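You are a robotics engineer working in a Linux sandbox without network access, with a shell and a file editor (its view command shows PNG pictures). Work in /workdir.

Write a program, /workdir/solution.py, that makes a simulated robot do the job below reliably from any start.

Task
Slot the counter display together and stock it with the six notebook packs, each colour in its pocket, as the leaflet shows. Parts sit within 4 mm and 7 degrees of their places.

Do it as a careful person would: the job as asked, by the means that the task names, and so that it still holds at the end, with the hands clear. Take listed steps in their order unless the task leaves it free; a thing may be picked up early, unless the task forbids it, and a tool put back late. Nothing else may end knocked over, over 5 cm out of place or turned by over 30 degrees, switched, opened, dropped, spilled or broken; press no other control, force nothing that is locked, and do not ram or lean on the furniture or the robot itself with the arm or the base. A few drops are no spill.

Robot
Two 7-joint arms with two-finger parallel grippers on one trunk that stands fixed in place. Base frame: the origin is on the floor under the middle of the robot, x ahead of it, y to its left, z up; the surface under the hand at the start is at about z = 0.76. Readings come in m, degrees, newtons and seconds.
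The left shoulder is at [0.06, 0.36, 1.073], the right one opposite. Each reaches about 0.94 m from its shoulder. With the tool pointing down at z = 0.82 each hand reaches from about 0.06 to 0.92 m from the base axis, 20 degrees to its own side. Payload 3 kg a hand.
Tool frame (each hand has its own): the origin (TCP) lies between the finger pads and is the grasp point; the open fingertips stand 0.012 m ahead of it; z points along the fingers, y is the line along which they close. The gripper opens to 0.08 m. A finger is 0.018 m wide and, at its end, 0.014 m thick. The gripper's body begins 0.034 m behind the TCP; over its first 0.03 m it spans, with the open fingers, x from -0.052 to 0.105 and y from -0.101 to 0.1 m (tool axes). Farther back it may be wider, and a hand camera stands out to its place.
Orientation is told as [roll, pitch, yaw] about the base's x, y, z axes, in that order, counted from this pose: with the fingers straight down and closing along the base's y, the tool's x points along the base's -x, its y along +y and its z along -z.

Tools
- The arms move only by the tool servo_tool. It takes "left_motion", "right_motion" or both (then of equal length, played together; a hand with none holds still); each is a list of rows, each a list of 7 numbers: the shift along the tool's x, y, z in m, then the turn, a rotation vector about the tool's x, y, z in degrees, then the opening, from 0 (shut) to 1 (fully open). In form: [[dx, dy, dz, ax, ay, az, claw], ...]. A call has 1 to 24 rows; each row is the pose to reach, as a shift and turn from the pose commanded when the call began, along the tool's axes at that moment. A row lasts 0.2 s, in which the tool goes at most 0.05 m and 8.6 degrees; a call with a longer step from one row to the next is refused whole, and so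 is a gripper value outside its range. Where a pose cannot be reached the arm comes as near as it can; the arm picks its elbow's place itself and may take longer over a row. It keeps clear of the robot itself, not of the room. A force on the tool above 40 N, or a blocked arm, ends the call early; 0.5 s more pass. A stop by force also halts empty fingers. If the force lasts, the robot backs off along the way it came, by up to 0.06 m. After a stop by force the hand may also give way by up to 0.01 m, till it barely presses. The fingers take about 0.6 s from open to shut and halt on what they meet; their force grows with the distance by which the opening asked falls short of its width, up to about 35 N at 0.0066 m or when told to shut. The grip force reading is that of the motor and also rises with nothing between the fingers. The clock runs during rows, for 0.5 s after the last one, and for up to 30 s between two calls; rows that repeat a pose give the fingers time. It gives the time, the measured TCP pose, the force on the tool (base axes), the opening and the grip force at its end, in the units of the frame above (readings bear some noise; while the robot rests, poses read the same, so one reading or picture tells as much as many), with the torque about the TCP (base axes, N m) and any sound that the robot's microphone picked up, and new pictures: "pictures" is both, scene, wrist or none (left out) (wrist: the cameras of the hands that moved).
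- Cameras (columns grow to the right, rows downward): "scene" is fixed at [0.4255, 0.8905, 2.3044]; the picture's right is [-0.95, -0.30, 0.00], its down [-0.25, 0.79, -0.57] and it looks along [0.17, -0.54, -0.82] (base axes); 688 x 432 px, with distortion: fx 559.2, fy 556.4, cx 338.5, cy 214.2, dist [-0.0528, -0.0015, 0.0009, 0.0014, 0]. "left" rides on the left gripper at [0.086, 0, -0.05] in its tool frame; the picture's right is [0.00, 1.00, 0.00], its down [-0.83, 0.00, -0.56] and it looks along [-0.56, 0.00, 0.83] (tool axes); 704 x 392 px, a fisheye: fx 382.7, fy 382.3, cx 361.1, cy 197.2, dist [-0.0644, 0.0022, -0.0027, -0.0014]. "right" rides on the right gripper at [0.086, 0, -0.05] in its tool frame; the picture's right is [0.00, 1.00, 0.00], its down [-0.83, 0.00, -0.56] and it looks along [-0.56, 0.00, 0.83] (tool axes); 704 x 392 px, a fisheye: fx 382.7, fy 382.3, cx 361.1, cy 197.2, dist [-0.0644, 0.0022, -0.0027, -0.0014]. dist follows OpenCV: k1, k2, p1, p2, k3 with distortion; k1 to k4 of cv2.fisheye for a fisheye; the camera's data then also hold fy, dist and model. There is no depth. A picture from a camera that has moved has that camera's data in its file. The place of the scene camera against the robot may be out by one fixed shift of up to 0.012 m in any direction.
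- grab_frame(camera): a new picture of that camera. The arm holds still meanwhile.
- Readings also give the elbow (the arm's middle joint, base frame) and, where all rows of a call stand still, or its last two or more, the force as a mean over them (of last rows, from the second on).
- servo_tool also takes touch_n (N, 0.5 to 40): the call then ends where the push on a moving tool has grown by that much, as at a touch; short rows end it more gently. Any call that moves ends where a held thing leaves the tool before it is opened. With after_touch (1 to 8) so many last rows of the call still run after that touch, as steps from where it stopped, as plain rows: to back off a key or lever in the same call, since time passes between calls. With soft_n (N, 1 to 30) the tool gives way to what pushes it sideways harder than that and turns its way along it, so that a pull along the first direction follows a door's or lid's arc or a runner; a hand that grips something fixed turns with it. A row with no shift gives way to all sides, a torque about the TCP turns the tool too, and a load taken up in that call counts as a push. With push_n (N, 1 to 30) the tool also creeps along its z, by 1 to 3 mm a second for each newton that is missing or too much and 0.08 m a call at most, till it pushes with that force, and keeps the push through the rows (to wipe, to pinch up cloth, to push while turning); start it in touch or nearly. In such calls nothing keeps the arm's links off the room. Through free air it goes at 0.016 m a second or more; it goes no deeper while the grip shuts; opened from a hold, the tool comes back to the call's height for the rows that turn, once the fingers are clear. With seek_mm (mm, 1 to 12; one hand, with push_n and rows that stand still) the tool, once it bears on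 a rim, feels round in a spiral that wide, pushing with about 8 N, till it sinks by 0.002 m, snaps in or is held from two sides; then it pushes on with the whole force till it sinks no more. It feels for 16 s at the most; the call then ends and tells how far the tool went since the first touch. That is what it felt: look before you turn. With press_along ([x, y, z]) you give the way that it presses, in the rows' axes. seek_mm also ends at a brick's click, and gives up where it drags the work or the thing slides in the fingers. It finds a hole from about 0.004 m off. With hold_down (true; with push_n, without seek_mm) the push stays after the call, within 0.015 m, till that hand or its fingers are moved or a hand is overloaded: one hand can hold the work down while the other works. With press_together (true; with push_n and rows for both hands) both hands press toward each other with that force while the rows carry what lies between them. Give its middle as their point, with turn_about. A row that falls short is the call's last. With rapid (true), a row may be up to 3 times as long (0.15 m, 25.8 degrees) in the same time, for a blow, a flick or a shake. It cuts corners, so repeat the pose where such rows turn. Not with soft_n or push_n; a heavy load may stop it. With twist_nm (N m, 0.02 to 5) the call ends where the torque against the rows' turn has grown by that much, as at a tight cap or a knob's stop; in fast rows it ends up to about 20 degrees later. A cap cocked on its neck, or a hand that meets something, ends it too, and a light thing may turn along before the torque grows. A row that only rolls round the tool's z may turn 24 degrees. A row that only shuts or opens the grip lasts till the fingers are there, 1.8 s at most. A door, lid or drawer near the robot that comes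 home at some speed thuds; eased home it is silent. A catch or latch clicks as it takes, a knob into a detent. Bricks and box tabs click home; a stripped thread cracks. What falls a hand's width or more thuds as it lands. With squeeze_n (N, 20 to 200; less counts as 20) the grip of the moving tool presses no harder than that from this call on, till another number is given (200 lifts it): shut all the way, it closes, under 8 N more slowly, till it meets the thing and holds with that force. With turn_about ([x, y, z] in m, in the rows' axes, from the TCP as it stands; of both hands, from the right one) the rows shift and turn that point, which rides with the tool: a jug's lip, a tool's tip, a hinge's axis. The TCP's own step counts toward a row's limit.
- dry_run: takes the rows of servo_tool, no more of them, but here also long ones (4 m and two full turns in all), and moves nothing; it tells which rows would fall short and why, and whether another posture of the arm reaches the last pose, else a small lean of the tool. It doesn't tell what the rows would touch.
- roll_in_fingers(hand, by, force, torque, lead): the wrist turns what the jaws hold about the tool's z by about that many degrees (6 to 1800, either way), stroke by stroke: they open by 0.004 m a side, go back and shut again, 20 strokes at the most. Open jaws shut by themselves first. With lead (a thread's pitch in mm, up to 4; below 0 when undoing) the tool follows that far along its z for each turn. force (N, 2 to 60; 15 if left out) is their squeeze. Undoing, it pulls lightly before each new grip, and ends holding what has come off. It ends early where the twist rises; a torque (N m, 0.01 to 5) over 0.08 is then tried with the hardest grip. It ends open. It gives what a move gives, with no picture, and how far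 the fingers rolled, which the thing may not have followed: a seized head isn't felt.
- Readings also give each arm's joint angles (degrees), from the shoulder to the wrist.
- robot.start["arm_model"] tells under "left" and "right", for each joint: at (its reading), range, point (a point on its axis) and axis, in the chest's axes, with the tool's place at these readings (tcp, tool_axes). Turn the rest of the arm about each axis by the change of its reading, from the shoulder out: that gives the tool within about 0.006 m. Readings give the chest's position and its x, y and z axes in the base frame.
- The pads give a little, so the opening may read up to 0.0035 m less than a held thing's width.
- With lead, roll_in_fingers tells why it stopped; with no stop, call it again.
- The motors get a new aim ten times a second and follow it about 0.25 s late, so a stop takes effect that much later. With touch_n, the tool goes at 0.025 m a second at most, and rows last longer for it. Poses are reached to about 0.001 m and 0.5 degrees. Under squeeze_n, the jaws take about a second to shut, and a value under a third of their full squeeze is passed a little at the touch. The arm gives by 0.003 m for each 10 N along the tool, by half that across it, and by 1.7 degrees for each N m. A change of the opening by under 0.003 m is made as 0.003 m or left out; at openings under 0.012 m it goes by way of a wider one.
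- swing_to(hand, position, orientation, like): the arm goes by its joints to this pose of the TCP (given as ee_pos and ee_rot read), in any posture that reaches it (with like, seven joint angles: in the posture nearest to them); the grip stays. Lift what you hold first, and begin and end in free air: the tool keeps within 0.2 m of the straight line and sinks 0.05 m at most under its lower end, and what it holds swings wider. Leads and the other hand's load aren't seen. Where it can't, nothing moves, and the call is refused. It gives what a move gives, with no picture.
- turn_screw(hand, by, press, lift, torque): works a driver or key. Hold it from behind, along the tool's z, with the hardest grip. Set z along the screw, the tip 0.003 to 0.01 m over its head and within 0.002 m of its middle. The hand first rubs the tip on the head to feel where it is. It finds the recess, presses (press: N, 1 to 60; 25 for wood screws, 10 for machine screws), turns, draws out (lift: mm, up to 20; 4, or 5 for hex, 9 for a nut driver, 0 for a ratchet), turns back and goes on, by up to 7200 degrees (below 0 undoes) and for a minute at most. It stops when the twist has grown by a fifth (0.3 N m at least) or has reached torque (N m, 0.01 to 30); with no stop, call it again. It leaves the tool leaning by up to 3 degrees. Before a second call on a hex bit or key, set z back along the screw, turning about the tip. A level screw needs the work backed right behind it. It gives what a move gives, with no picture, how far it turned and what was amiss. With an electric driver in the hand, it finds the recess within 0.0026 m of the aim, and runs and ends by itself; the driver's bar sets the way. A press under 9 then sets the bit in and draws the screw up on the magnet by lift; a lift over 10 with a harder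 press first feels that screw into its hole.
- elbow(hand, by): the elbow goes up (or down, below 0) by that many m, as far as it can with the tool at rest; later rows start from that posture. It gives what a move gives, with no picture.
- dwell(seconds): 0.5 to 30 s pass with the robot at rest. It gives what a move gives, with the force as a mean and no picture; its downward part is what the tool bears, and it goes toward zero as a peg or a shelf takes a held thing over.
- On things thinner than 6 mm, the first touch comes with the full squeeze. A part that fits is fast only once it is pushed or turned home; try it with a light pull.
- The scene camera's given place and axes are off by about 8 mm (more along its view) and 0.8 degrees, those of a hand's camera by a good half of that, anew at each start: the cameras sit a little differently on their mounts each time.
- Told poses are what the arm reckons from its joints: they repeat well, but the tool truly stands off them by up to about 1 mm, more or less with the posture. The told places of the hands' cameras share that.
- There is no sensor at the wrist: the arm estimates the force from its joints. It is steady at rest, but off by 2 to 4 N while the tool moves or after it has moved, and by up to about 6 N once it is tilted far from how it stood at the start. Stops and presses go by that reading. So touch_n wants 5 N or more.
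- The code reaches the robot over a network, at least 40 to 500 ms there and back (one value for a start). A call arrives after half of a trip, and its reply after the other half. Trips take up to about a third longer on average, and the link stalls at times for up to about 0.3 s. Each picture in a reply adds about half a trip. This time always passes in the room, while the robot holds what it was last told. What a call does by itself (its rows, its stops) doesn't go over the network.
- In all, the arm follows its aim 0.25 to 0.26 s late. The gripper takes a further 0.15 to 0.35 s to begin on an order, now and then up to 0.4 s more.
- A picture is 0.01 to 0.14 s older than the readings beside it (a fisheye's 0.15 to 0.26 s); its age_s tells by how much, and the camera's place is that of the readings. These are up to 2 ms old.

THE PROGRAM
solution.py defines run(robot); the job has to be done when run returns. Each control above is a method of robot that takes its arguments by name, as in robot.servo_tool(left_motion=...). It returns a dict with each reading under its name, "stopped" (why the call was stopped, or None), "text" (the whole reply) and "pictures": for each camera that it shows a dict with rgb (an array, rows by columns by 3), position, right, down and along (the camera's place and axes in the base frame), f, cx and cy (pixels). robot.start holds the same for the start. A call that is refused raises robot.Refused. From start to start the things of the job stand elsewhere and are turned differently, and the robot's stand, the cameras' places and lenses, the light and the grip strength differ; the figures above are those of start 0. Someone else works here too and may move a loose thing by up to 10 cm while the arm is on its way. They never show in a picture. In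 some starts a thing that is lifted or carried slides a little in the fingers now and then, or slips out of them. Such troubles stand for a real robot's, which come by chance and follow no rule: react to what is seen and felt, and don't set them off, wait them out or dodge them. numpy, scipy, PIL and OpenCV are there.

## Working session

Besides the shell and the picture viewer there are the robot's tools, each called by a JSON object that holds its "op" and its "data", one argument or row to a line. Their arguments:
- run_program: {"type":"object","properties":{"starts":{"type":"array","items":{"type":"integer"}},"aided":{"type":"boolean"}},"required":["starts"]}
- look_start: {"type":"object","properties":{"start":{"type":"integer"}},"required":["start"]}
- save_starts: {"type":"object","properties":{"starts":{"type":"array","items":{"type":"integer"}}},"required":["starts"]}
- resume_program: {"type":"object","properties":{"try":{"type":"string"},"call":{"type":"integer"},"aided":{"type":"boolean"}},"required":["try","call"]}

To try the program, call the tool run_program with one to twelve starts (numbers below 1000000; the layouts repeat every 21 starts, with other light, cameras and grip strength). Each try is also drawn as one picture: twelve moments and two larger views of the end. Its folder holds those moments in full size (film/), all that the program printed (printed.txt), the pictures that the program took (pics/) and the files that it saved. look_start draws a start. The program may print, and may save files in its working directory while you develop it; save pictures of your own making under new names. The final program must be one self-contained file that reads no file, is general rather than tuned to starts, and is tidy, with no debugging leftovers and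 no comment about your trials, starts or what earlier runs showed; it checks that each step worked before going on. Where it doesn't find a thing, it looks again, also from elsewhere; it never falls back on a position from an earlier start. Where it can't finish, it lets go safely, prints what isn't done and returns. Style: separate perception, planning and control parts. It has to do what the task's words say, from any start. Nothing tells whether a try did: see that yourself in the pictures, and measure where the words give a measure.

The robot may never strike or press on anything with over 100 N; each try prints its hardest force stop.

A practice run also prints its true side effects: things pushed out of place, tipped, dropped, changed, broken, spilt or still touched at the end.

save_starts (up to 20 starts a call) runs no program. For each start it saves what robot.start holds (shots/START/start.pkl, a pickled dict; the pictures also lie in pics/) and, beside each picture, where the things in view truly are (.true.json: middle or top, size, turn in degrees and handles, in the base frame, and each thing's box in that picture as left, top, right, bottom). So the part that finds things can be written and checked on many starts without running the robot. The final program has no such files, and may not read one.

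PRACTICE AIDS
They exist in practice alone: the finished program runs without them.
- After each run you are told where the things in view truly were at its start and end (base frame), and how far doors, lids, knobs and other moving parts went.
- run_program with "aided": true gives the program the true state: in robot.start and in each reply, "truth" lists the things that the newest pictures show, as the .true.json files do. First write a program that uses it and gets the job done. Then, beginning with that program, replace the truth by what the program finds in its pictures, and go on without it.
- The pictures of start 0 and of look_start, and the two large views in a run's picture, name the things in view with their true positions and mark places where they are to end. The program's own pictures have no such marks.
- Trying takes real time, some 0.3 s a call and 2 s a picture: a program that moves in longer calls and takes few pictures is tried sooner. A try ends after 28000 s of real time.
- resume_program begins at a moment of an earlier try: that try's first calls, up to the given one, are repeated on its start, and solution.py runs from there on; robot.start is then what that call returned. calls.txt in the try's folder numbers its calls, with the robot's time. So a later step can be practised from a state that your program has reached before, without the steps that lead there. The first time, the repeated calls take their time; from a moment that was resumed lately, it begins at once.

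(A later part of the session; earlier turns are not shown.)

```bash
cd /workdir && cat src/bb_search.py src/bc_table.py
```

```text
# ---- A part that has fallen may lie in any pose. Straight edges that the known things do not
# explain are matched between views, and the part's own edges are laid along them.

FALLEN_FIT = 0.62


class Sketch:
    """The unexplained straight edges of a view, as a pinhole camera in its place would draw them."""

    FOCUS, SIZE, COARSE = 380.0, np.array([920, 480]), 4

    def __init__(self, view, scene, colours):
        self.pose, self.eye = view.pose, view.pose[:3, 3]
        rays = self.rays(np.moveaxis(np.mgrid[:self.SIZE[0], :self.SIZE[1]], 0, -1).swapaxes(0, 1))
        pixels = view.project_local(rays).astype(np.float32)
        image, colour = (cv2.remap(source, pixels[..., 0], pixels[..., 1], cv2.INTER_LINEAR, borderMode=cv2.BORDER_REPLICATE)
                         for source in (view.image, np.max([view.colour_map(name) for name in colours], axis=0)))
        self.colour = cv2.dilate(colour, np.ones((7, 7)))
        coarse = np.s_[self.COARSE // 2::self.COARSE, self.COARSE // 2::self.COARSE]
        self.depth = self.depth_of(rays[coarse], [*scene, TABLE], 0.0)
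        self.depth[~view.shows(pixels[coarse]) | (self.depth_of(rays[coarse], view.hands, 0.003) < 1)] = 0
        self.depth = np.where(self.depth > 0, cv2.dilate(self.depth, np.ones((3, 3))), 0)
        self.depth[[0, -1]], self.depth[:, [0, -1]] = 0, 0
        known = self.draw(np.concatenate([np.zeros((0, 2, 2)), *(
            self.strokes(outline) for outline in outlines([view], scene, scene, 2000))]), 0.9)
        known = np.array([cv2.dilate(layer, np.ones((5, 5))) for layer in known])
        segments = self.detect(image)
        points = segments[:, :1] + np.linspace(0.05, 0.95, 10)[:, None] * np.diff(segments, axis=1)
        fresh = ~self.look_up(known, points, self.bins_of(segments)[:, None]).astype(bool) & (self.depth_at(points) > 0)
        self.segments = segments[fresh.mean(1) > 0.35]
        edges = np.array([spread_out(layer, 2.5) for layer in self.draw(self.segments, 0.75)])
        self.edges = np.array([cv2.subtract(layer, cv2.subtract(cv2.blur(layer, (41, 41)), 45)) for layer in edges])

    def rays(self, pixels):
        flat = (pixels - self.SIZE / 2) / self.FOCUS
        return np.concatenate([flat, np.ones_like(flat[..., :1])], -1).astype(np.float32)

    def pixels(self, local):
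        return local[..., :2] * (np.float32(self.FOCUS) / np.maximum(local[..., 2:], 0.01)) + np.float32(self.SIZE / 2)

    def depth_of(self, rays, bodies, margin):
        ends = apply(self.pose, rays.reshape(-1, 3))
        shares = np.min([free_share(self.eye, ends, body, margin) for body in bodies], axis=0)
        return shares.reshape(rays.shape[:2]).astype(np.float32)

    def look_up(self, image, pixels, *layer):
        at = np.clip(pixels + 0.5, 0, np.array(image.shape[:-3:-1], np.float32) - 1).astype(np.int32)
        return image[(*layer, at[..., 1], at[..., 0])]

    def depth_at(self, pixels):
        return self.look_up(self.depth, pixels / self.COARSE - 0.5)

    def strokes(self, outline):
        """An outline's points as short segments."""
        half = outline.directions @ outline.body.pose[:3, :3].T * Shape.SPACING / 2
        return self.pixels(apply(inverse(self.pose), np.stack([outline.points - half, outline.points + half], 1)))

    @staticmethod
    def bins_of(segments):
        return direction_bins((segments[:, 1] - segments[:, 0])[:, ::-1] * (1, -1))

    def draw(self, segments, spread):
        """Edge maps that show the segments, each in the layers near to its direction."""
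        along = segments[:, 1] - segments[:, 0]
        turns = np.arctan2(-along[:, 0], along[:, 1]) * View.BINS / np.pi
        layers = np.zeros((View.BINS, *self.SIZE[::-1]), np.uint8)
        for index, layer in enumerate(layers):
            chosen = segments[np.abs(wrap(turns - index, View.BINS)) < spread]
            cv2.polylines(layer, list(np.rint(chosen).astype(np.int32)), False, 255)
        return layers

    @staticmethod
    def detect(image):
        """The straight edges of brightness and of colour, the longest first."""
        red, green, blue = cv2.split(image)
        detector = cv2.createLineSegmentDetector(cv2.LSD_REFINE_STD, 0.8, 0.6, 0.8)
        found = [detector.detect(np.clip(channel, 0, 255).astype(np.uint8))[0]
                 for channel in ((red + green + blue) / 3 - 70, 128 + (red - blue) / 2, 128 + (red - green) / 2)]
        segments = np.concatenate([np.zeros((0, 1, 4)), *(part for part in found if part is not None)]).reshape(-1, 2, 2)
        lengths = np.linalg.norm(segments[:, 1] - segments[:, 0], axis=1)
        return segments[np.argsort(-lengths)[:np.sum(lengths > 11)]]

    def evidence(self, local, directions):
        """For points on edges, in the camera's frame: how well each is drawn, and whether it is in sight."""
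        pixels = self.pixels(local)
        normals = local[..., (1, 2)] * directions[..., (2, 0)] - local[..., (2, 0)] * directions[..., (1, 2)]
        drawn = self.look_up(self.edges, pixels, direction_bins(normals)) * np.float32(1 / 255)
        return drawn, (local[..., 2] > 0.05) & (local[..., 2] < self.depth_at(pixels) + 0.006)

    def score(self, edges, poses):
        """For each pose of a shape, how well its edge points are drawn, less the wrong colour beside them."""
        to_camera = (inverse(self.pose) @ poses).astype(np.float32)
        turns, shifts, edges = to_camera[:, :3, :3], to_camera[:, None, :3, 3], edges.astype(np.float32)
        eyes = -(shifts @ turns)[:, 0]
        first, second = (eyes @ edges[:, k].T > (edges[:, k] * edges[:, 0]).sum(1) for k in (2, 4))
        turns = turns.transpose(0, 2, 1)
        drawn, seen = self.evidence(edges[:, 0] @ turns + shifts, edges[:, 1] @ turns)
        inside = edges[:, 0] + edges[:, 3] * np.minimum(0.5, 0.01 / np.linalg.norm(edges[:, 3], axis=1))[:, None]
        wrong = 1 - self.look_up(self.colour, self.pixels(inside @ turns + shifts)) * np.float32(1 / 255)
        return (seen * ((first | second) * (drawn - 0.25) - 0.6 * first * wrong)).mean(1)


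def edges_in_space(sketches, near, most):
    """The straight edges that several sketches agree on, each as its two ends, the clearest first."""
    planes = []
    for sketch in sketches:
        rays = sketch.rays(sketch.segments[:250]) @ sketch.pose[:3, :3].T
        planes.append((sketch.eye, rays, unit(np.cross(rays[:, 0], rays[:, 1]))))
    lines = []
    for (eye_a, rays_a, normals_a), (eye_b, rays_b, normals_b) in itertools.combinations(planes, 2):
        a, b = np.nonzero(np.abs(normals_a @ normals_b.T) < np.cos(np.radians(8)))
        ends = [eye + rays * ((normals @ (other - eye))[:, None, None] / (rays @ normals[..., None] + 1e-12))
                for eye, other, rays, normals in ((eye_a, eye_b, rays_a[a], normals_b[b]),
                                                  (eye_b, eye_a, rays_b[b], normals_a[a]))]
        along = unit(np.cross(normals_a[a], normals_b[b]))
        spans = np.sort([(end @ along[..., None])[..., 0] for end in ends], axis=2)
        shared = np.stack([spans[..., 0].max(0), spans[..., 1].min(0)], 1)
        ends = ends[0][:, :1] + (shared - (ends[0][:, 0] * along).sum(1, keepdims=True))[..., None] * along[:, None]
        length = shared[:, 1] - shared[:, 0]
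        inside = (np.linalg.norm((ends - near)[..., :2], axis=2) < 0.4) & (np.abs(ends[..., 2] - TABLE_Z - 0.165) < 0.17)
        lines.append(ends[inside.all(1) & (length > 0.015) & (length > 0.25 * np.ptp(spans, axis=(0, 2)))])
    lines = np.concatenate(lines)
    points = lines[:, :1] + np.linspace(0.05, 0.95, 8)[:, None] * np.diff(lines, axis=1)
    votes = 0
    for sketch in sketches:
        drawn, seen = sketch.evidence(apply(inverse(sketch.pose), points), np.diff(lines, axis=1) @ sketch.pose[:3, :3])
        votes = votes + ((drawn - 0.25) * seen).mean(1)
    lines = lines[np.argsort(-np.maximum(votes - 0.8, 0) * np.sqrt(np.linalg.norm(lines[:, 1] - lines[:, 0], axis=1)))]
    return distinct_lines(lines, most)


def distinct_lines(lines, most):
    """The first of the lines, leaving out those that run along an earlier one."""
    chosen = []
    while len(lines) and len(chosen) < most:
        chosen.append(lines[0])
        off = np.linalg.norm(np.cross(lines - lines[0, 0], unit(lines[0, 1] - lines[0, 0])), axis=2)
        lines = lines[off.max(1) > 0.0045]
    return chosen


def line_frame(line):
    """A frame in the middle of a line, with its x along it; and the line's length."""
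    start, end = line
    frame = pose((start + end) / 2)
    frame[:3, :3] = Rotation.align_vectors([unit(end - start)], [EX])[0].as_matrix()
    return frame, np.linalg.norm(end - start)


def poses_along(shape, line):
    """The poses in which one of the shape's long edges runs along the line, clear of the table."""
    frame, length = line_frame(line)
    own = np.array(sorted(shape.lines, key=lambda ends: -np.linalg.norm(ends[1] - ends[0])))
    corners, poses = np.c_[shape.corners, np.ones(len(shape.corners))], [np.zeros((0, 4, 4))]
    for edge, own_length in map(line_frame, distinct_lines(own, 8)):
        if own_length > max(length - 0.03, 0.04):
            radius = np.linalg.norm(apply(inverse(edge), shape.corners)[:, 1:], axis=1).max()
            slack = abs(own_length - length) / 2 + 0.004
            slides, rolls = np.meshgrid(np.linspace(-slack, slack, int(slack / 0.004) + 2),
                                        np.linspace(0, 360, int(radius / 0.0013) + 4, endpoint=False))
            steps = step_pose(np.c_[slides.ravel(), np.zeros((slides.size, 2)), rolls.ravel(), np.zeros((slides.size, 2))])
            poses += [frame @ steps @ pose(yaw=yaw) @ inverse(edge) for yaw in (0, 180)]
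    poses = np.concatenate(poses)
    return poses[(poses[:, 2] @ corners.T).min(1) > TABLE_Z - 0.006]


def distinct_poses(shape, poses, scores, most):
    """The best poses, leaving out those that are close to a better one."""
    poses, chosen = poses[np.argsort(-scores)], []
    corners = np.c_[shape.corners, np.ones(len(shape.corners))].T
    while len(poses) and len(chosen) < most:
        chosen.append(poses[0])
        poses = poses[np.abs((poses - poses[0]) @ corners).max((1, 2)) > 0.008]
    return chosen


def likely_poses(sketches, shape, near, most):
    """The poses of the shape that the sketches bear out best."""
    def scores(poses, points):
        edges = shape.edges[np.linspace(0, len(shape.edges) - 1, points).astype(int)]
        return np.concatenate([sum(sketch.score(edges, poses[i:i + 2000]) for sketch in sketches)
                               for i in range(0, len(poses), 2000)])

    def polish(place):
        middle, sway = pose(shape.middle), np.r_[[0.003] * 3, np.degrees(0.006 / np.hypot(*shape.size[[[1, 2, 0], [2, 0, 1]]]))]
        for scale in (1.5, 1, 0.7, 0.4):
            steps = np.vstack([np.zeros(6), scale * sway * random.normal(size=(100, 6)) * (random.random((100, 6)) < 0.5)])
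            poses = place @ middle @ step_pose(steps) @ inverse(middle)
            place = poses[scores(poses, 90).argmax()]
        return place

    random, found = np.random.default_rng(0), []
    for line in edges_in_space(sketches, near, 16):
        poses = poses_along(shape, line)
        if len(poses):
            best = poses[np.argsort(-scores(poses, 28))[:150]]
            found += distinct_poses(shape, best, scores(best, 120), 2)
    for count in (12, most):
        if found:
            poses = np.array([place @ turn for place in found for turn in half_turns(shape)])
            found = [polish(place) for place in distinct_poses(shape, poses, scores(poses, 150), 2 * count)]
            found = distinct_poses(shape, np.array(found), scores(np.array(found), 200), count)
    return found


def colours_of(part):
    if part.kind == "pack":
        return "white", part.name.split()[0]
    return (part.colour, "red") if part.kind in PRINTED else (part.colour,)


def print_shown(views, part, scene):
    """How much redder the part is where its front bears red words than on the rest of its faces."""
    levels = []
    for view in views:
        front = apply(inverse(part.pose), view.pose[:3, 3])[1] < 0
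        face = [[x, (-1 if front else 1) * 0.0021, z * part.shape.size[2]]
                for x in np.linspace(-0.1, 0.1, 40) for z in np.linspace(0.4, 0.65, 6)]
        points = apply(part.pose, face)
        seen = in_sight(view, points, scene, part)
        words = front & (np.array(face)[seen, 0] > PRINTED[part.kind])
        levels.extend(np.where(words, 1, -1) * view.read(view.colour_map("red"), view.project(points[seen])))
    return np.sum(levels) / (len(levels) + 20)


def right_way_round(views, part, scene, last):
    """Of the poses in which the part has the same outline, the one that its print and its last
    pose speak for. A riser has no top or front of its own."""
    place, merits = part.pose, []
    options = [place @ turn for turn in same_outline(part.shape)]
    for part.pose in options:
        along = 2 if part.kind == "post" else 0
        merit = part.pose[:3, along] @ last[:3, along] + (4 if "riser" in part.kind else 0.1) * part.pose[2, 2]
        merits.append(merit + (30 * print_shown(views, part, scene) if part.kind in PRINTED else 0))
    return options[int(np.argmax(merits))]


def find_fallen(views, part, scene, near):
    """Looks for a part in any pose, near that point or in one of its homes. Tells whether it was found."""
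    sketches, fits, last = [Sketch(view, scene, colours_of(part)) for view in views], [], part.pose
    middle, body = pose(part.shape.middle), [Body(part.kind, np.eye(4))]
    for part.pose in [*part.homes, *likely_poses(sketches, part.shape, near, 8)]:
        refine(views, [part], scene, [Freedom([part], [0.004] * 3 + [4] * 3, part.pose @ middle)], (5, 3, 2))
        drawn = sum(sketch.score(part.shape.edges, part.pose[None])[0] for sketch in sketches) / len(views)
        room, fit = clearance(body, part.pose, [*scene, TABLE])[0], support(views, [part], scene)
        fits.append((fit + drawn - 50 * max(0, abs(room) - 0.0025), part.pose))
    merit, part.pose = max(fits, key=lambda result: result[0], default=(0, last))
    part.pose = right_way_round(views, part, scene, last) if merit >= FALLEN_FIT else last
    return merit >= FALLEN_FIT


# ---- What the pictures have shown so far

GOOD_FIT = 0.5


def fit_leaning(views, rack, scene):
    """Fits a rack by its own edges, and then how each of its parts leans in it."""
    base, found = rack[0], rack[0].pose
    search(views, [base], scene, pose(base.middle), [0.006, 0.006, 0, 0, 0, 1], budget=1000)
    refine(views, [base], scene, [on_table([base])], (2.5, 2))
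    move_bodies(rack[1:], base.pose @ inverse(found))
    for part in rack[1:]:
        upright, fits = pose(part.pose[:3, 3], yaw_of(part.pose)), []
        leaning = [upright @ pose(roll=share * MOST_LEAN[base.kind]) for share in (0, -0.5, 0.5, -1, 1)]
        for part.pose in (part.pose, *leaning):
            refine(views, [part], scene, [Freedom([part], [0.0005, 0.0002, 0, 0.5, 0, 0.2], part.pose)], (4, 2))
            fits.append((support(views, [part], scene) + 0.04 * (not fits), part.pose))
        part.pose = max(fits, key=lambda fit: fit[0])[1]


class Table:
    """What stands where. A group is a thing on the table, followed by the parts that it holds."""

    def __init__(self):
        self.mounts = {hand: np.eye(4) for hand in HANDS}
        self.slack = 0.002              # how far off the cameras' places may be, even with the mounts
        self.display = loaded("plinth")
        self.racks = [loaded("board rack", BOARD_RACK), loaded("pack rack", PACK_RACK),
                      loaded("post stand", POST_STAND)]
        self.loose, self.lost = [], []

    @property
    def groups(self):
        return [self.display, *self.racks, *self.loose]

    @property
    def racked(self):
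        return [body for rack in self.racks for body in rack]

    def scene(self, without=()):
        return [body for group in self.groups for body in group if body not in without]

    def group_of(self, body):
        return next(group for group in self.groups if body in group)

    def remove(self, body):
        self.group_of(body).remove(body)
        self.loose = [group for group in self.loose if group]

    def lose(self, part):
        if part in self.scene():
            self.remove(part)
        if part not in self.lost:
            self.lost.append(part)

    def read(self, views):
        """Finds the whole kit. Returns the name of something that it could not find, if any."""
        scene = []
        for group in [self.display, *self.racks]:
            find(views, group, scene)
            scene += group
            if support(views, group, scene) < 0.7 * GOOD_FIT:
                return group[0].kind
        self.loose = []
        self.calibrate(views, self.groups)
        wanted = ["low riser", "tall riser"] * 2
        while wanted:
            riser = find_loose(views, set(wanted), self.scene())
            if riser is None:
                return wanted[0]
            wanted.remove(riser.kind)
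            self.loose.append([riser])
        self.calibrate(views, self.groups)
        packs = self.racks[1][1:]
        for pack, colour in zip(packs, pack_colours(views, packs, self.scene())):
            pack.name = f"{colour} pack"
        return None

    def calibrate(self, views, groups):
        """Finds how each camera truly sits on its hand, from its views of things of known shape.
        Tells how well they fit."""
        bodies, mounts = [body for group in groups for body in group], {}
        for hand in HANDS:
            mounts[hand] = Freedom([view for view in views if view.hand == hand], [0.003, 0.003, 0.008] + [0.4] * 3)
            mounts[hand].moved = pose_step(self.mounts[hand])
        for view in views:
            view.pose = view.told @ self.mounts[view.hand]
        refine(views, bodies, self.scene(), [*mounts.values(), *map(on_table, groups), *unsteady(views)],
               (18, 13, 9, 6, 4, 2.5, 2))
        self.mounts = {hand: step_pose(freedom.moved) for hand, freedom in mounts.items()}
        return support(views, bodies, self.scene())

    def confirm(self, views, group, span=0.012, held=()):
        """Looks for a group near where it was. Tells whether it is there."""
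        flat, scene, before = laid_flat(group[0]), [*self.scene(), *held], [body.pose for body in group]
        if flat is not None:
            place_bodies(group, flat)
        search(views, group, scene, pose(group[0].middle), [span, span, 0, 0, 0, 300 * span], budget=1500)
        freedom = on_table(group) if flat is not None else Freedom(group, [0.003, 0.003, 0.001, 1, 1, 3], pose(group[0].middle))
        refine(views, group, scene, [freedom, *unsteady(views, self.slack, 200 * self.slack)])
        if group[0].kind in MOST_LEAN:
            fit_leaning(views, group, scene)
        if support(views, group, scene) >= GOOD_FIT:
            return True
        for body, place in zip(group, before):
            body.pose = place
        return False

    def find_again(self, views, group):
        """Looks far and wide for a rack or the display, when it is no longer where it was."""
        before, others = group[0].pose, self.scene(without=group)
        starts = [before @ pose((x, y, 0), yaw) for x, y, yaw in
                  itertools.product((-0.08, 0, 0.08), (-0.08, 0, 0.08), (-30, 0, 30))]
        for look in (lambda: hunt(views, group, others, starts, 0.04, 15), lambda: find(views, group, others)):
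            look()
            if support(views, group, self.scene()) >= GOOD_FIT:
                return True
            place_bodies(group, before)
        return False

    def find_lost(self, views, part, near):
        """Looks for a lost part in any pose, once the things round it are made sure of."""
        for group in self.groups:
            if np.linalg.norm((group[0].middle - near)[:2]) < 0.3:
                self.confirm(views, group, 0.006)
        if not find_fallen(views, part, self.scene(), near):
            return False
        part.snags = []
        self.lost.remove(part)
        self.loose.append([part])
        return True

    def measure_part(self, views, part, spread, spans):
        """Fits one part on its own, beside the group that it stands in."""
        fit = fit_near(views, part, [], self.scene(), part.pose, spans, lambda: [Freedom([part], spread, part.pose)])
        return fit >= 0.8 * GOOD_FIT

    def measure_racked(self, views, part):
        return self.measure_part(views, part, [0.001, 0.0007, 0, 0.5, 0, 0.5], (0.004, 0, 0, 0, 0, 0))

    def measure_fitted(self, views, part):
        return self.measure_part(views, part, [0.002, 0.001, 0.0005, 1, 0.5, 0.5], (0.003, 0.002, 0, 0, 0, 0))

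    def measure_held(self, views, part, tool):
        """Fits a held part and the display at once; the first view is that of the holding hand.
        A post shows too little of its ends to tell how high it is held."""
        frame, ends = pose(tool[:3, 3]), part.kind != "post"
        frame[:3, :3] = Rotation.align_vectors([tool[:3, 1], EZ], [EY, EZ], [100, 1])[0].as_matrix()
        fit = fit_near(views, part, self.display, [*self.scene(), part], frame,
                       [0.012 * ends, 0, 0.028 * ends, 0, 12, 0],
                       lambda: [Freedom([part], [0.001 + 0.002 * ends, 0.0004, 0.003 * ends, 0.1, 3, 0.1], frame),
                                Freedom(self.display, [0.002, 0.002, 0.001, 0.15, 0.15, 0.5], self.display[0].pose),
                                *unsteady(views[1:], 0.001, 0.3)])
        return fit >= 0.8 * GOOD_FIT

    def measure_offered(self, views, part, tool):
        """Fits a part that one hand offers to the other; it may have slid between the pads."""
        fit = fit_near(views, part, [], [*self.scene(), part], tool, [0.015, 0, 0.02, 0, 12, 0],
                       lambda: [Freedom([part], [0.003, 0.001, 0.003, 1, 3, 1], tool), *unsteady(views[1:], 0.001, 0.3)])
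        return fit >= 0.8 * GOOD_FIT

    def sits(self, part, place):
        """Whether the part is in that place on the plinth."""
        middle = pose(part.shape.middle)
        gaps = (gap_between(self.display[0].pose @ place @ turn @ middle, part.pose @ middle) for turn in turns_of(part))
        return any(distance < 0.006 and angle < 6 for distance, angle in gaps)
```

```bash
cd /workdir && sed -n 1,330p src/c_planning.py
```

```text
# ======================================================================================
# PLANNING
# ======================================================================================

DOWN = np.diag([-1.0, 1.0, -1.0, 1.0])          # the tool with its fingers straight down
SIDE = {"left": 1, "right": -1}
OTHER = {"left": "right", "right": "left"}
SHOULDER = {hand: np.array([0.06, 0.36 * SIDE[hand], 1.073]) for hand in HANDS}
UPPER_ARM, FOREARM, FOREARM_KINK, WRIST_OFFSET, WRIST_TO_TCP = 0.3266, 0.3928, 12.0, 0.088, 0.207
LONGEST_STRETCH, SHORTEST_STRETCH, FARTHEST_ACROSS = 0.711, 0.24, 0.28
TWIST_MIDDLE, TWIST_SPAN = -45.0, 157.0         # of the last joint
MOST_BEND, MOST_ROLL = 135.0, 115.0             # between forearm and tool, and about the forearm
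STEEPEST = 67.0                                 # the tool's tilt near to things
STAND_OFF = 0.065                               # of a hand that looks at what it is about to grip
WAY_IN = 0.008                                  # from fingertips to a part, when they begin to feel their way
HANDS_APART, WRISTS_APART = 0.025, 0.2
CAMERA_IN_TOOL, CAMERA_DIP = np.array([0.086, 0, -0.05]), 56.0


def tool_pose(position, yaw=0.0, pitch=0.0):
    return pose(position, yaw, pitch) @ DOWN


def backed_off(tool, distance):
    return tool @ pose((0, 0, -distance))


def dot(first, second):
    return (first * second).sum(-1, keepdims=True)


def tilt_of(tools):
    """How far the fingers point away from straight down."""
    return np.degrees(np.arccos(np.clip(-tools[..., 2, 2], -1, 1)))


class Wrist:
    """How an arm with its elbow up holds the tool, or each of several tools."""

    def __init__(self, hand, tools):
        axis = tools[..., :3, 2]
        forearm = flange = tools[..., :3, 3] - WRIST_TO_TCP * axis - SHOULDER[hand]
        for _ in range(2):
            out = unit(forearm - dot(forearm, axis) * axis)
            centre = flange - WRIST_OFFSET * out
            length = np.sqrt(dot(centre, centre))
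            cosine = (length ** 2 + FOREARM ** 2 - UPPER_ARM ** 2) / (2 * length * FOREARM)
            droop = np.arccos(np.clip(cosine, -1, 1)) + np.radians(FOREARM_KINK)
            under = unit(centre * centre[..., 2:] / length ** 2 - EZ)
            forearm = centre / length * np.cos(droop) + under * np.sin(droop)
        twist = np.degrees(np.arctan2(-dot(out, tools[..., :3, 1]), -dot(out, tools[..., :3, 0])))[..., 0]
        self.stretch, self.twist = length[..., 0], wrap(SIDE[hand] * twist - TWIST_MIDDLE)
        self.bend = np.degrees(np.arccos(np.clip(dot(forearm, axis)[..., 0], -1, 1)))
        self.roll = np.degrees(np.arccos(np.clip(dot(unit(np.cross(forearm, axis)), unit(np.cross(EZ, centre)))[..., 0], -1, 1)))
        self.forearm = np.zeros(tools.shape)
        self.forearm[..., :3, :] = np.stack([np.cross(np.cross(axis, out), forearm), np.cross(axis, out), forearm,
                                             centre + SHOULDER[hand]], -1)
        self.forearm[..., 3, 3] = 1


def reaches(hand, tools):
    wrist = Wrist(hand, tools)
    easy = (tilt_of(tools) < 25) | (wrist.roll <= np.minimum(4 * wrist.bend - 20, MOST_ROLL)) & (wrist.bend <= MOST_BEND)
    return (easy & (SHORTEST_STRETCH <= wrist.stretch) & (wrist.stretch <= LONGEST_STRETCH)
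            & (np.abs(wrist.twist) <= TWIST_SPAN) & (-SIDE[hand] * tools[..., 1, 3] <= FARTHEST_ACROSS))


def within_reach(hand, tool):
    """The pose, drawn toward the shoulder as far as the arm's length demands."""
    for _ in range(6):
        excess = Wrist(hand, tool).stretch - LONGEST_STRETCH
        if excess <= 0:
            break
        tool = pose(unit((SHOULDER[hand] - tool[:3, 3]) * (1, 1, 0)) * (excess + 0.0003)) @ tool
    return tool


def leg(hand, start, end, step=0.04, turn=7.5):
    """Poses along a straight line, with the tool turning the way round that the wrist can go."""
    def coordinates(tool):
        tilt = unit(np.cross(-EZ, tool[:3, 2])) * tilt_of(tool)
        out = tool[:3, 3] - SHOULDER[hand]
        middle = np.degrees(np.arctan2(out[1], out[0])) + TWIST_MIDDLE * SIDE[hand]
        yaw = yaw_of(step_pose([0, 0, 0, *-tilt]) @ tool @ DOWN)
        return np.r_[tool[:3, 3], tilt[:2], middle + wrap(yaw - middle)]

    first, change = coordinates(start), coordinates(end) - coordinates(start)
    if gap_between(start, end)[1] < 10:
        change[5] = wrap(change[5])
    count = int(max(np.linalg.norm(change[:3]) / step, np.linalg.norm(change[3:]) / turn)) + 1
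    return [step_pose([*values[:5], 0]) @ pose(yaw=values[5]) @ DOWN
            for values in (first + change * (i + 1) / count for i in range(count))]


def box_gaps(first, second, poses):
    """For each pose of the first boxes in the frame of the second, a lower bound of their
    distance, from the axes that may separate them. Boxes come as (lows, highs)."""
    turns = poses[:, :3, :3]
    own, eye = turns.transpose(0, 2, 1), np.broadcast_to(np.eye(3), turns.shape)
    mixed = np.cross(eye[:, :, None], own[:, None] + (1e-7, 2e-7, 3e-7)).reshape(-1, 9, 3)
    axes = np.concatenate([eye, own, unit(mixed)], axis=1)
    middles = (first[0] + first[1]) / 2 @ own + poses[:, None, :3, 3]
    at_first = axes @ middles.transpose(0, 2, 1)
    half_first = np.abs(axes @ turns) @ (first[1] - first[0]).T / 2
    at_second, half_second = axes @ (second[0] + second[1]).T / 2, np.abs(axes) @ (second[1] - second[0]).T / 2
    gaps = np.abs(at_first[..., None] - at_second[:, :, None]) - half_first[..., None] - half_second[:, :, None]
    return gaps.max(1).min((1, 2))


def clearance(movers, poses, scene, most=0.06):
    """For each pose, the room between the scene and the bodies that ride in that pose's frame."""
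    poses = np.reshape(poses, (-1, 4, 4))
    room = np.full(len(poses), most)
    for mover, body in itertools.product(movers, scene):
        relative = inverse(body.pose) @ poses @ mover.pose
        middles = relative[:, :3, :3] @ mover.shape.middle + relative[:, :3, 3]
        outside = np.maximum(np.abs(middles - body.shape.middle) - body.shape.size / 2, 0)
        near = np.linalg.norm(outside, axis=1) - np.linalg.norm(mover.shape.size) / 2 < room
        if near.any():
            gaps = box_gaps((mover.shape.lows, mover.shape.highs), (body.shape.lows, body.shape.highs),
                            relative[near])
            room[near] = np.minimum(room[near], gaps)
    return room


def hand_movers(opening, hold=None):
    """The bodies that ride with a tool: the hand, and what it holds."""
    movers = hand_bodies(np.eye(4), opening)
    return movers + [Body(hold.part.kind, inverse(hold.grip))] if hold else movers


def route(hand, start, goal, movers, scene):
    """Up, across and down, at the lowest height that leaves enough room. Returns the poses and that room."""
    floor, scene = max(start[2, 3], goal[2, 3]), [*scene, TABLE]
    at_start, at_goal = clearance(movers, [start, goal], scene)
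    wanted, best = min(0.04, 0.9 * at_goal), None
    for height in np.arange(floor, max(1.33, floor + 0.01), 0.02):
        corners = [start, *(within_reach(hand, raised(end, height - end[2, 3])) for end in (start, goal)), goal]
        pairs = list(zip(corners, corners[1:]))
        up, across, down = (clearance(movers, leg(hand, *pair, 0.012, 4), scene).min() for pair in pairs)
        up -= min(at_start, 0)
        room = min(across, wanted) + 3 * min(up, down, 0)
        if best is None or room > best[0] + 0.002:
            best = room, min(across, up, down), pairs
        if room >= wanted or across >= wanted and up < 0:
            break
    _, room, pairs = best
    path = [tool for pair in pairs if max(gap_between(*pair)) > 1e-4 for tool in leg(hand, *pair)]
    return [within_reach(hand, tool) for tool in path[:-1]] + [goal], room


def way_out(part, tool, movers, scene):
    """The shift that lifts a gripped part from among the things round it."""
    axes = [axis * np.sign(axis[2]) for axis in part.pose[:3, :3].T]
    ways = [way for way in (*axes, EZ, -tool[:3, 2]) if way[2] > 0.5]

    def room_along(start, way):
        path = [pose(way * lift) @ start for lift in np.arange(0.006, 0.12, 0.008)]
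        return np.minimum(clearance(movers, path, scene), 0.001).mean()

    way = max(ways, key=lambda way: room_along(tool, way) + 0.0005 * way[2])
    lifts = np.arange(0.035, 0.13, 0.015)
    return way * next((lift for lift in lifts if room_along(pose(way * lift) @ tool, EZ) > 0), lifts[-1])


def lift_for(movers, tool, scene, room):
    """How far the tool has to be raised till its bodies have that much room."""
    lifts = np.arange(0, 0.3, 0.001)
    enough = clearance(movers, [raised(tool, lift) for lift in lifts], scene, room + 0.001) >= room
    return lifts[np.argmax(enough)]


class Grasp:
    """A way to take a part: the hand, the tool's pose in the part's frame, the width between
    the fingers and how far they reach down the part's sides; once it is chosen, also the part."""

    def __init__(self, hand, grip, width, depth, cost):
        self.hand, self.grip, self.width, self.depth, self.cost = hand, grip, width, depth, cost
        self.part, self.first_grip = None, grip

    @property
    def gape(self):
        """How far the fingers open round the part."""
        return min(FULL_OPENING, self.width + (0.006 if self.width == PACK_THICKNESS else 0.011))

    @property
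    def flat_grip(self):
        """The grip as the pads allow it: the part lies flat between them, and can only slide and turn there."""
        return self.first_grip @ step_pose(pose_step(inverse(self.first_grip) @ self.grip) * (1, 0, 1, 0, 1, 0))

    def changed(self, **values):
        grasp = copy.copy(self)
        vars(grasp).update(values)
        return grasp


def both_ways(*values):
    return sorted({sign * value for value in values for sign in (-1, 1)})


# The plain grips on an upright part: places along its top edge, depths of the fingertips under
# that edge, and turns of the tool about its closing line. Deep grips bear a part that slides a little.
PLAIN_GRIPS = {
    "panel": ((NOTCH_AT[-1],), (0.04, 0.032, 0.024), (0,)),
    **dict.fromkeys([*BOARD_HEIGHT, "header"],
                    (both_ways(0, 0.035, 0.05, 0.058, 0.068), (0.04, 0.032, 0.024, 0.018, 0.013), (0,))),
    "low riser": (both_ways(0, 0.015, 0.03), (0.024, 0.013), both_ways(0, 20)),
    "tall riser": (both_ways(0, 0.015, 0.03), (0.04, 0.026, 0.013), both_ways(0, 20)),
    "pack": (both_ways(0, 0.012, 0.024, 0.034), (0.036, 0.027, 0.0175), both_ways(0, 15, 30)),
    "post": (both_ways(0, 0.007), (0.04, 0.024), both_ways(*range(0, 70, 6))),
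}


def grasps_along(shape, frame, width, alongs, depths, pitches):
    """The grasps over one side of a part. The frame's z points out of that side, its y is the closing line."""
    found = []
    for along, depth, pitch, yaw in itertools.product(alongs, depths, pitches, (0, 180)):
        grip = frame @ tool_pose((along, 0, FINGER_TIP - depth)) @ pose(pitch=pitch, yaw=yaw)
        sight = inverse(grip) @ pose(shape.middle)
        poor_view = sight[0, 3] > 0.002
        lever = np.linalg.norm(np.cross(grip[:3, 3] - shape.middle, frame[:3, 2]))
        found.append(Grasp(None, grip, width, depth, 20 * lever - 100 * depth + abs(pitch) / 20 + 2 * poor_view))
    rooms = clearance(hand_movers(found[0].gape), [grasp.grip for grasp in found], [Body("part", np.eye(4), shape)])
    return [grasp.changed(hand=hand) for grasp, room in zip(found, rooms) if room > 0.0003 for hand in HANDS]


@functools.cache
def plain_grasps(kind):
    shape = SHAPES[kind]
    return grasps_along(shape, pose(shape.size * EZ), PACK_THICKNESS if kind == "pack" else shape.size[1], *PLAIN_GRIPS[kind])


def pinches(kind):
    """The blocks of a part that fit between the fingers, each with the axis along which they close."""
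    shape = SHAPES[kind]
    low, high = shape.lows.min(0), shape.highs.max(0)
    if kind == "pack":
        return [(shape.lows[1] * (1, 1, 0), shape.highs[1], 1)]
    found = [(low, high, axis) for axis in range(3) if shape.size[axis] < FULL_OPENING - 0.004]
    return found + [(shape.lows[0], shape.highs[2], 2)] if kind == "panel" else found


def side_frames(low, high, closing):
    """The four sides of a block round its closing line: each one's frame, its length, and the depth under it."""
    size, axes = high - low, np.eye(3)
    for out in (sign * axes[axis] for axis in range(3) if axis != closing for sign in (1, -1)):
        frame = pose((low + high + out * size) / 2)
        frame[:3, :3] = np.transpose([np.cross(axes[closing], out), axes[closing], out])
        yield frame, np.abs(frame[:3, 0]) @ size, np.abs(out) @ size


@functools.cache
def all_grasps(kind):
    """The grasps for a part that lies in any pose."""
    shape, found = SHAPES[kind], []
    for low, high, closing in pinches(kind):
        for frame, length, room in side_frames(low, high, closing):
            span = max(0.0, length / 2 - 0.012)
            alongs = np.linspace(-span, span, 1 + 2 * round(span / 0.024))
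            depths = (0.002, 0.008) if room <= PLATE else [d for d in (0.012, 0.024, 0.038) if d < room + 0.011]
            pitches = both_ways(0, 15, 30) if room <= PLATE else both_ways(0, 20, 40, 60)
            found += grasps_along(shape, frame, round((high - low)[closing], 4), alongs, depths, pitches)
    on_part = [np.any(np.all((shape.lows - 0.003 < point) & (point < shape.highs + 0.003), axis=1))
               for point in (apply(grasp.grip, (0, 0, FINGER_TIP - min(grasp.depth / 2, 0.009))) for grasp in found)]
    found = list(itertools.compress(found, on_part))
    if kind == "pack":
        for frame, _, room in side_frames(shape.lows[0], shape.highs[0], 2):
            if room < 0.05:
                found += grasps_along(shape, frame, shape.highs[0, 2], both_ways(0.055), (0.02, 0.012), (0,))
    return plain_grasps(kind) + [grasp.changed(cost=grasp.cost + 1.5 + 3 * (abs(grasp.grip[2, 1]) > 0.5)) for grasp in found]


def hold_for(part, grasp):
    """The opening to ask for and the hardest squeeze: the risers are light cartons."""
    if "riser" in part.kind:
        return grasp.width - 0.004, 20
    return 0.0, 24 if grasp.width == PACK_THICKNESS else 200


def turns_of(part):
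    """The turns that a part may have in its place."""
    return same_outline(part.shape) if part.kind in ("low riser", "tall riser", "post") else [np.eye(4)]


def in_reach(options, place):
    """The grasps with which their hands can come to the part there, hold it and lift it a little."""
    found = []
    for hand in HANDS:
        own = [grasp for grasp in options if grasp.hand == hand]
        tools = place @ np.reshape([grasp.grip for grasp in own], (-1, 4, 4))
        outside = tools @ step_pose(np.outer([-grasp.depth - WAY_IN for grasp in own], np.eye(6)[2]))
        able = (reaches(hand, tools) & reaches(hand, raised(tools, 0.035)) & reaches(hand, outside)
                & (tilt_of(tools) <= STEEPEST))
        strain = 3 * np.maximum(Wrist(hand, tools).stretch - 0.5, 0) + np.maximum(tilt_of(tools) - 30, 0) / 15
        found += [own[i].changed(cost=own[i].cost + strain[i]) for i in np.flatnonzero(able)]
    return found


def with_room(options, place, scene, backs=(0,), least=0.0015):
    """The grasps whose hands have room there, and on the last stretch of their way in; the best first."""
    for back in backs:
        found = []
        for gape in {grasp.gape for grasp in options}:
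            own = [grasp for grasp in options if grasp.gape == gape]
            tools = backed_off(place @ np.array([grasp.grip for grasp in own]), back)
            rooms = clearance(hand_movers(gape if back < STAND_OFF else FULL_OPENING), tools, scene, least + 0.006)
            found += [grasp.changed(cost=grasp.cost + (back == 0) * 200 * (least + 0.006 - room))
                      for grasp, room in zip(own, rooms) if room >= least]
        options = found
    return sorted(options, key=lambda grasp: grasp.cost)


def usable(options, place, scene, backs=(0,), least=0.0015):
    """The grasps for which hand and forearm have reach and room with the part at that place."""
    found, arm = [], [Body("forearm", np.eye(4), FOREARM_END)]
    options = with_room(in_reach(options, place), place, [*scene, TABLE], backs, least)
    for hand in HANDS:
        own = [grasp for grasp in options if grasp.hand == hand]
        if own:
            forearms = Wrist(hand, place @ np.array([grasp.grip for grasp in own])).forearm
            found += itertools.compress(own, clearance(arm, forearms, [*scene, TABLE], 0.01) >= 0.005)
    return sorted(found, key=lambda grasp: grasp.cost)


def ways_to_take(part, options, scene, least=0.0015):
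    """The grasps with which the part can be taken where it is; those that have snagged come last."""
    def snags(grasp):
        return sum(np.abs(grasp.grip - grip).max() < 0.4 and gap_between(grasp.grip, grip)[0] < 0.02 for grip in part.snags)
```

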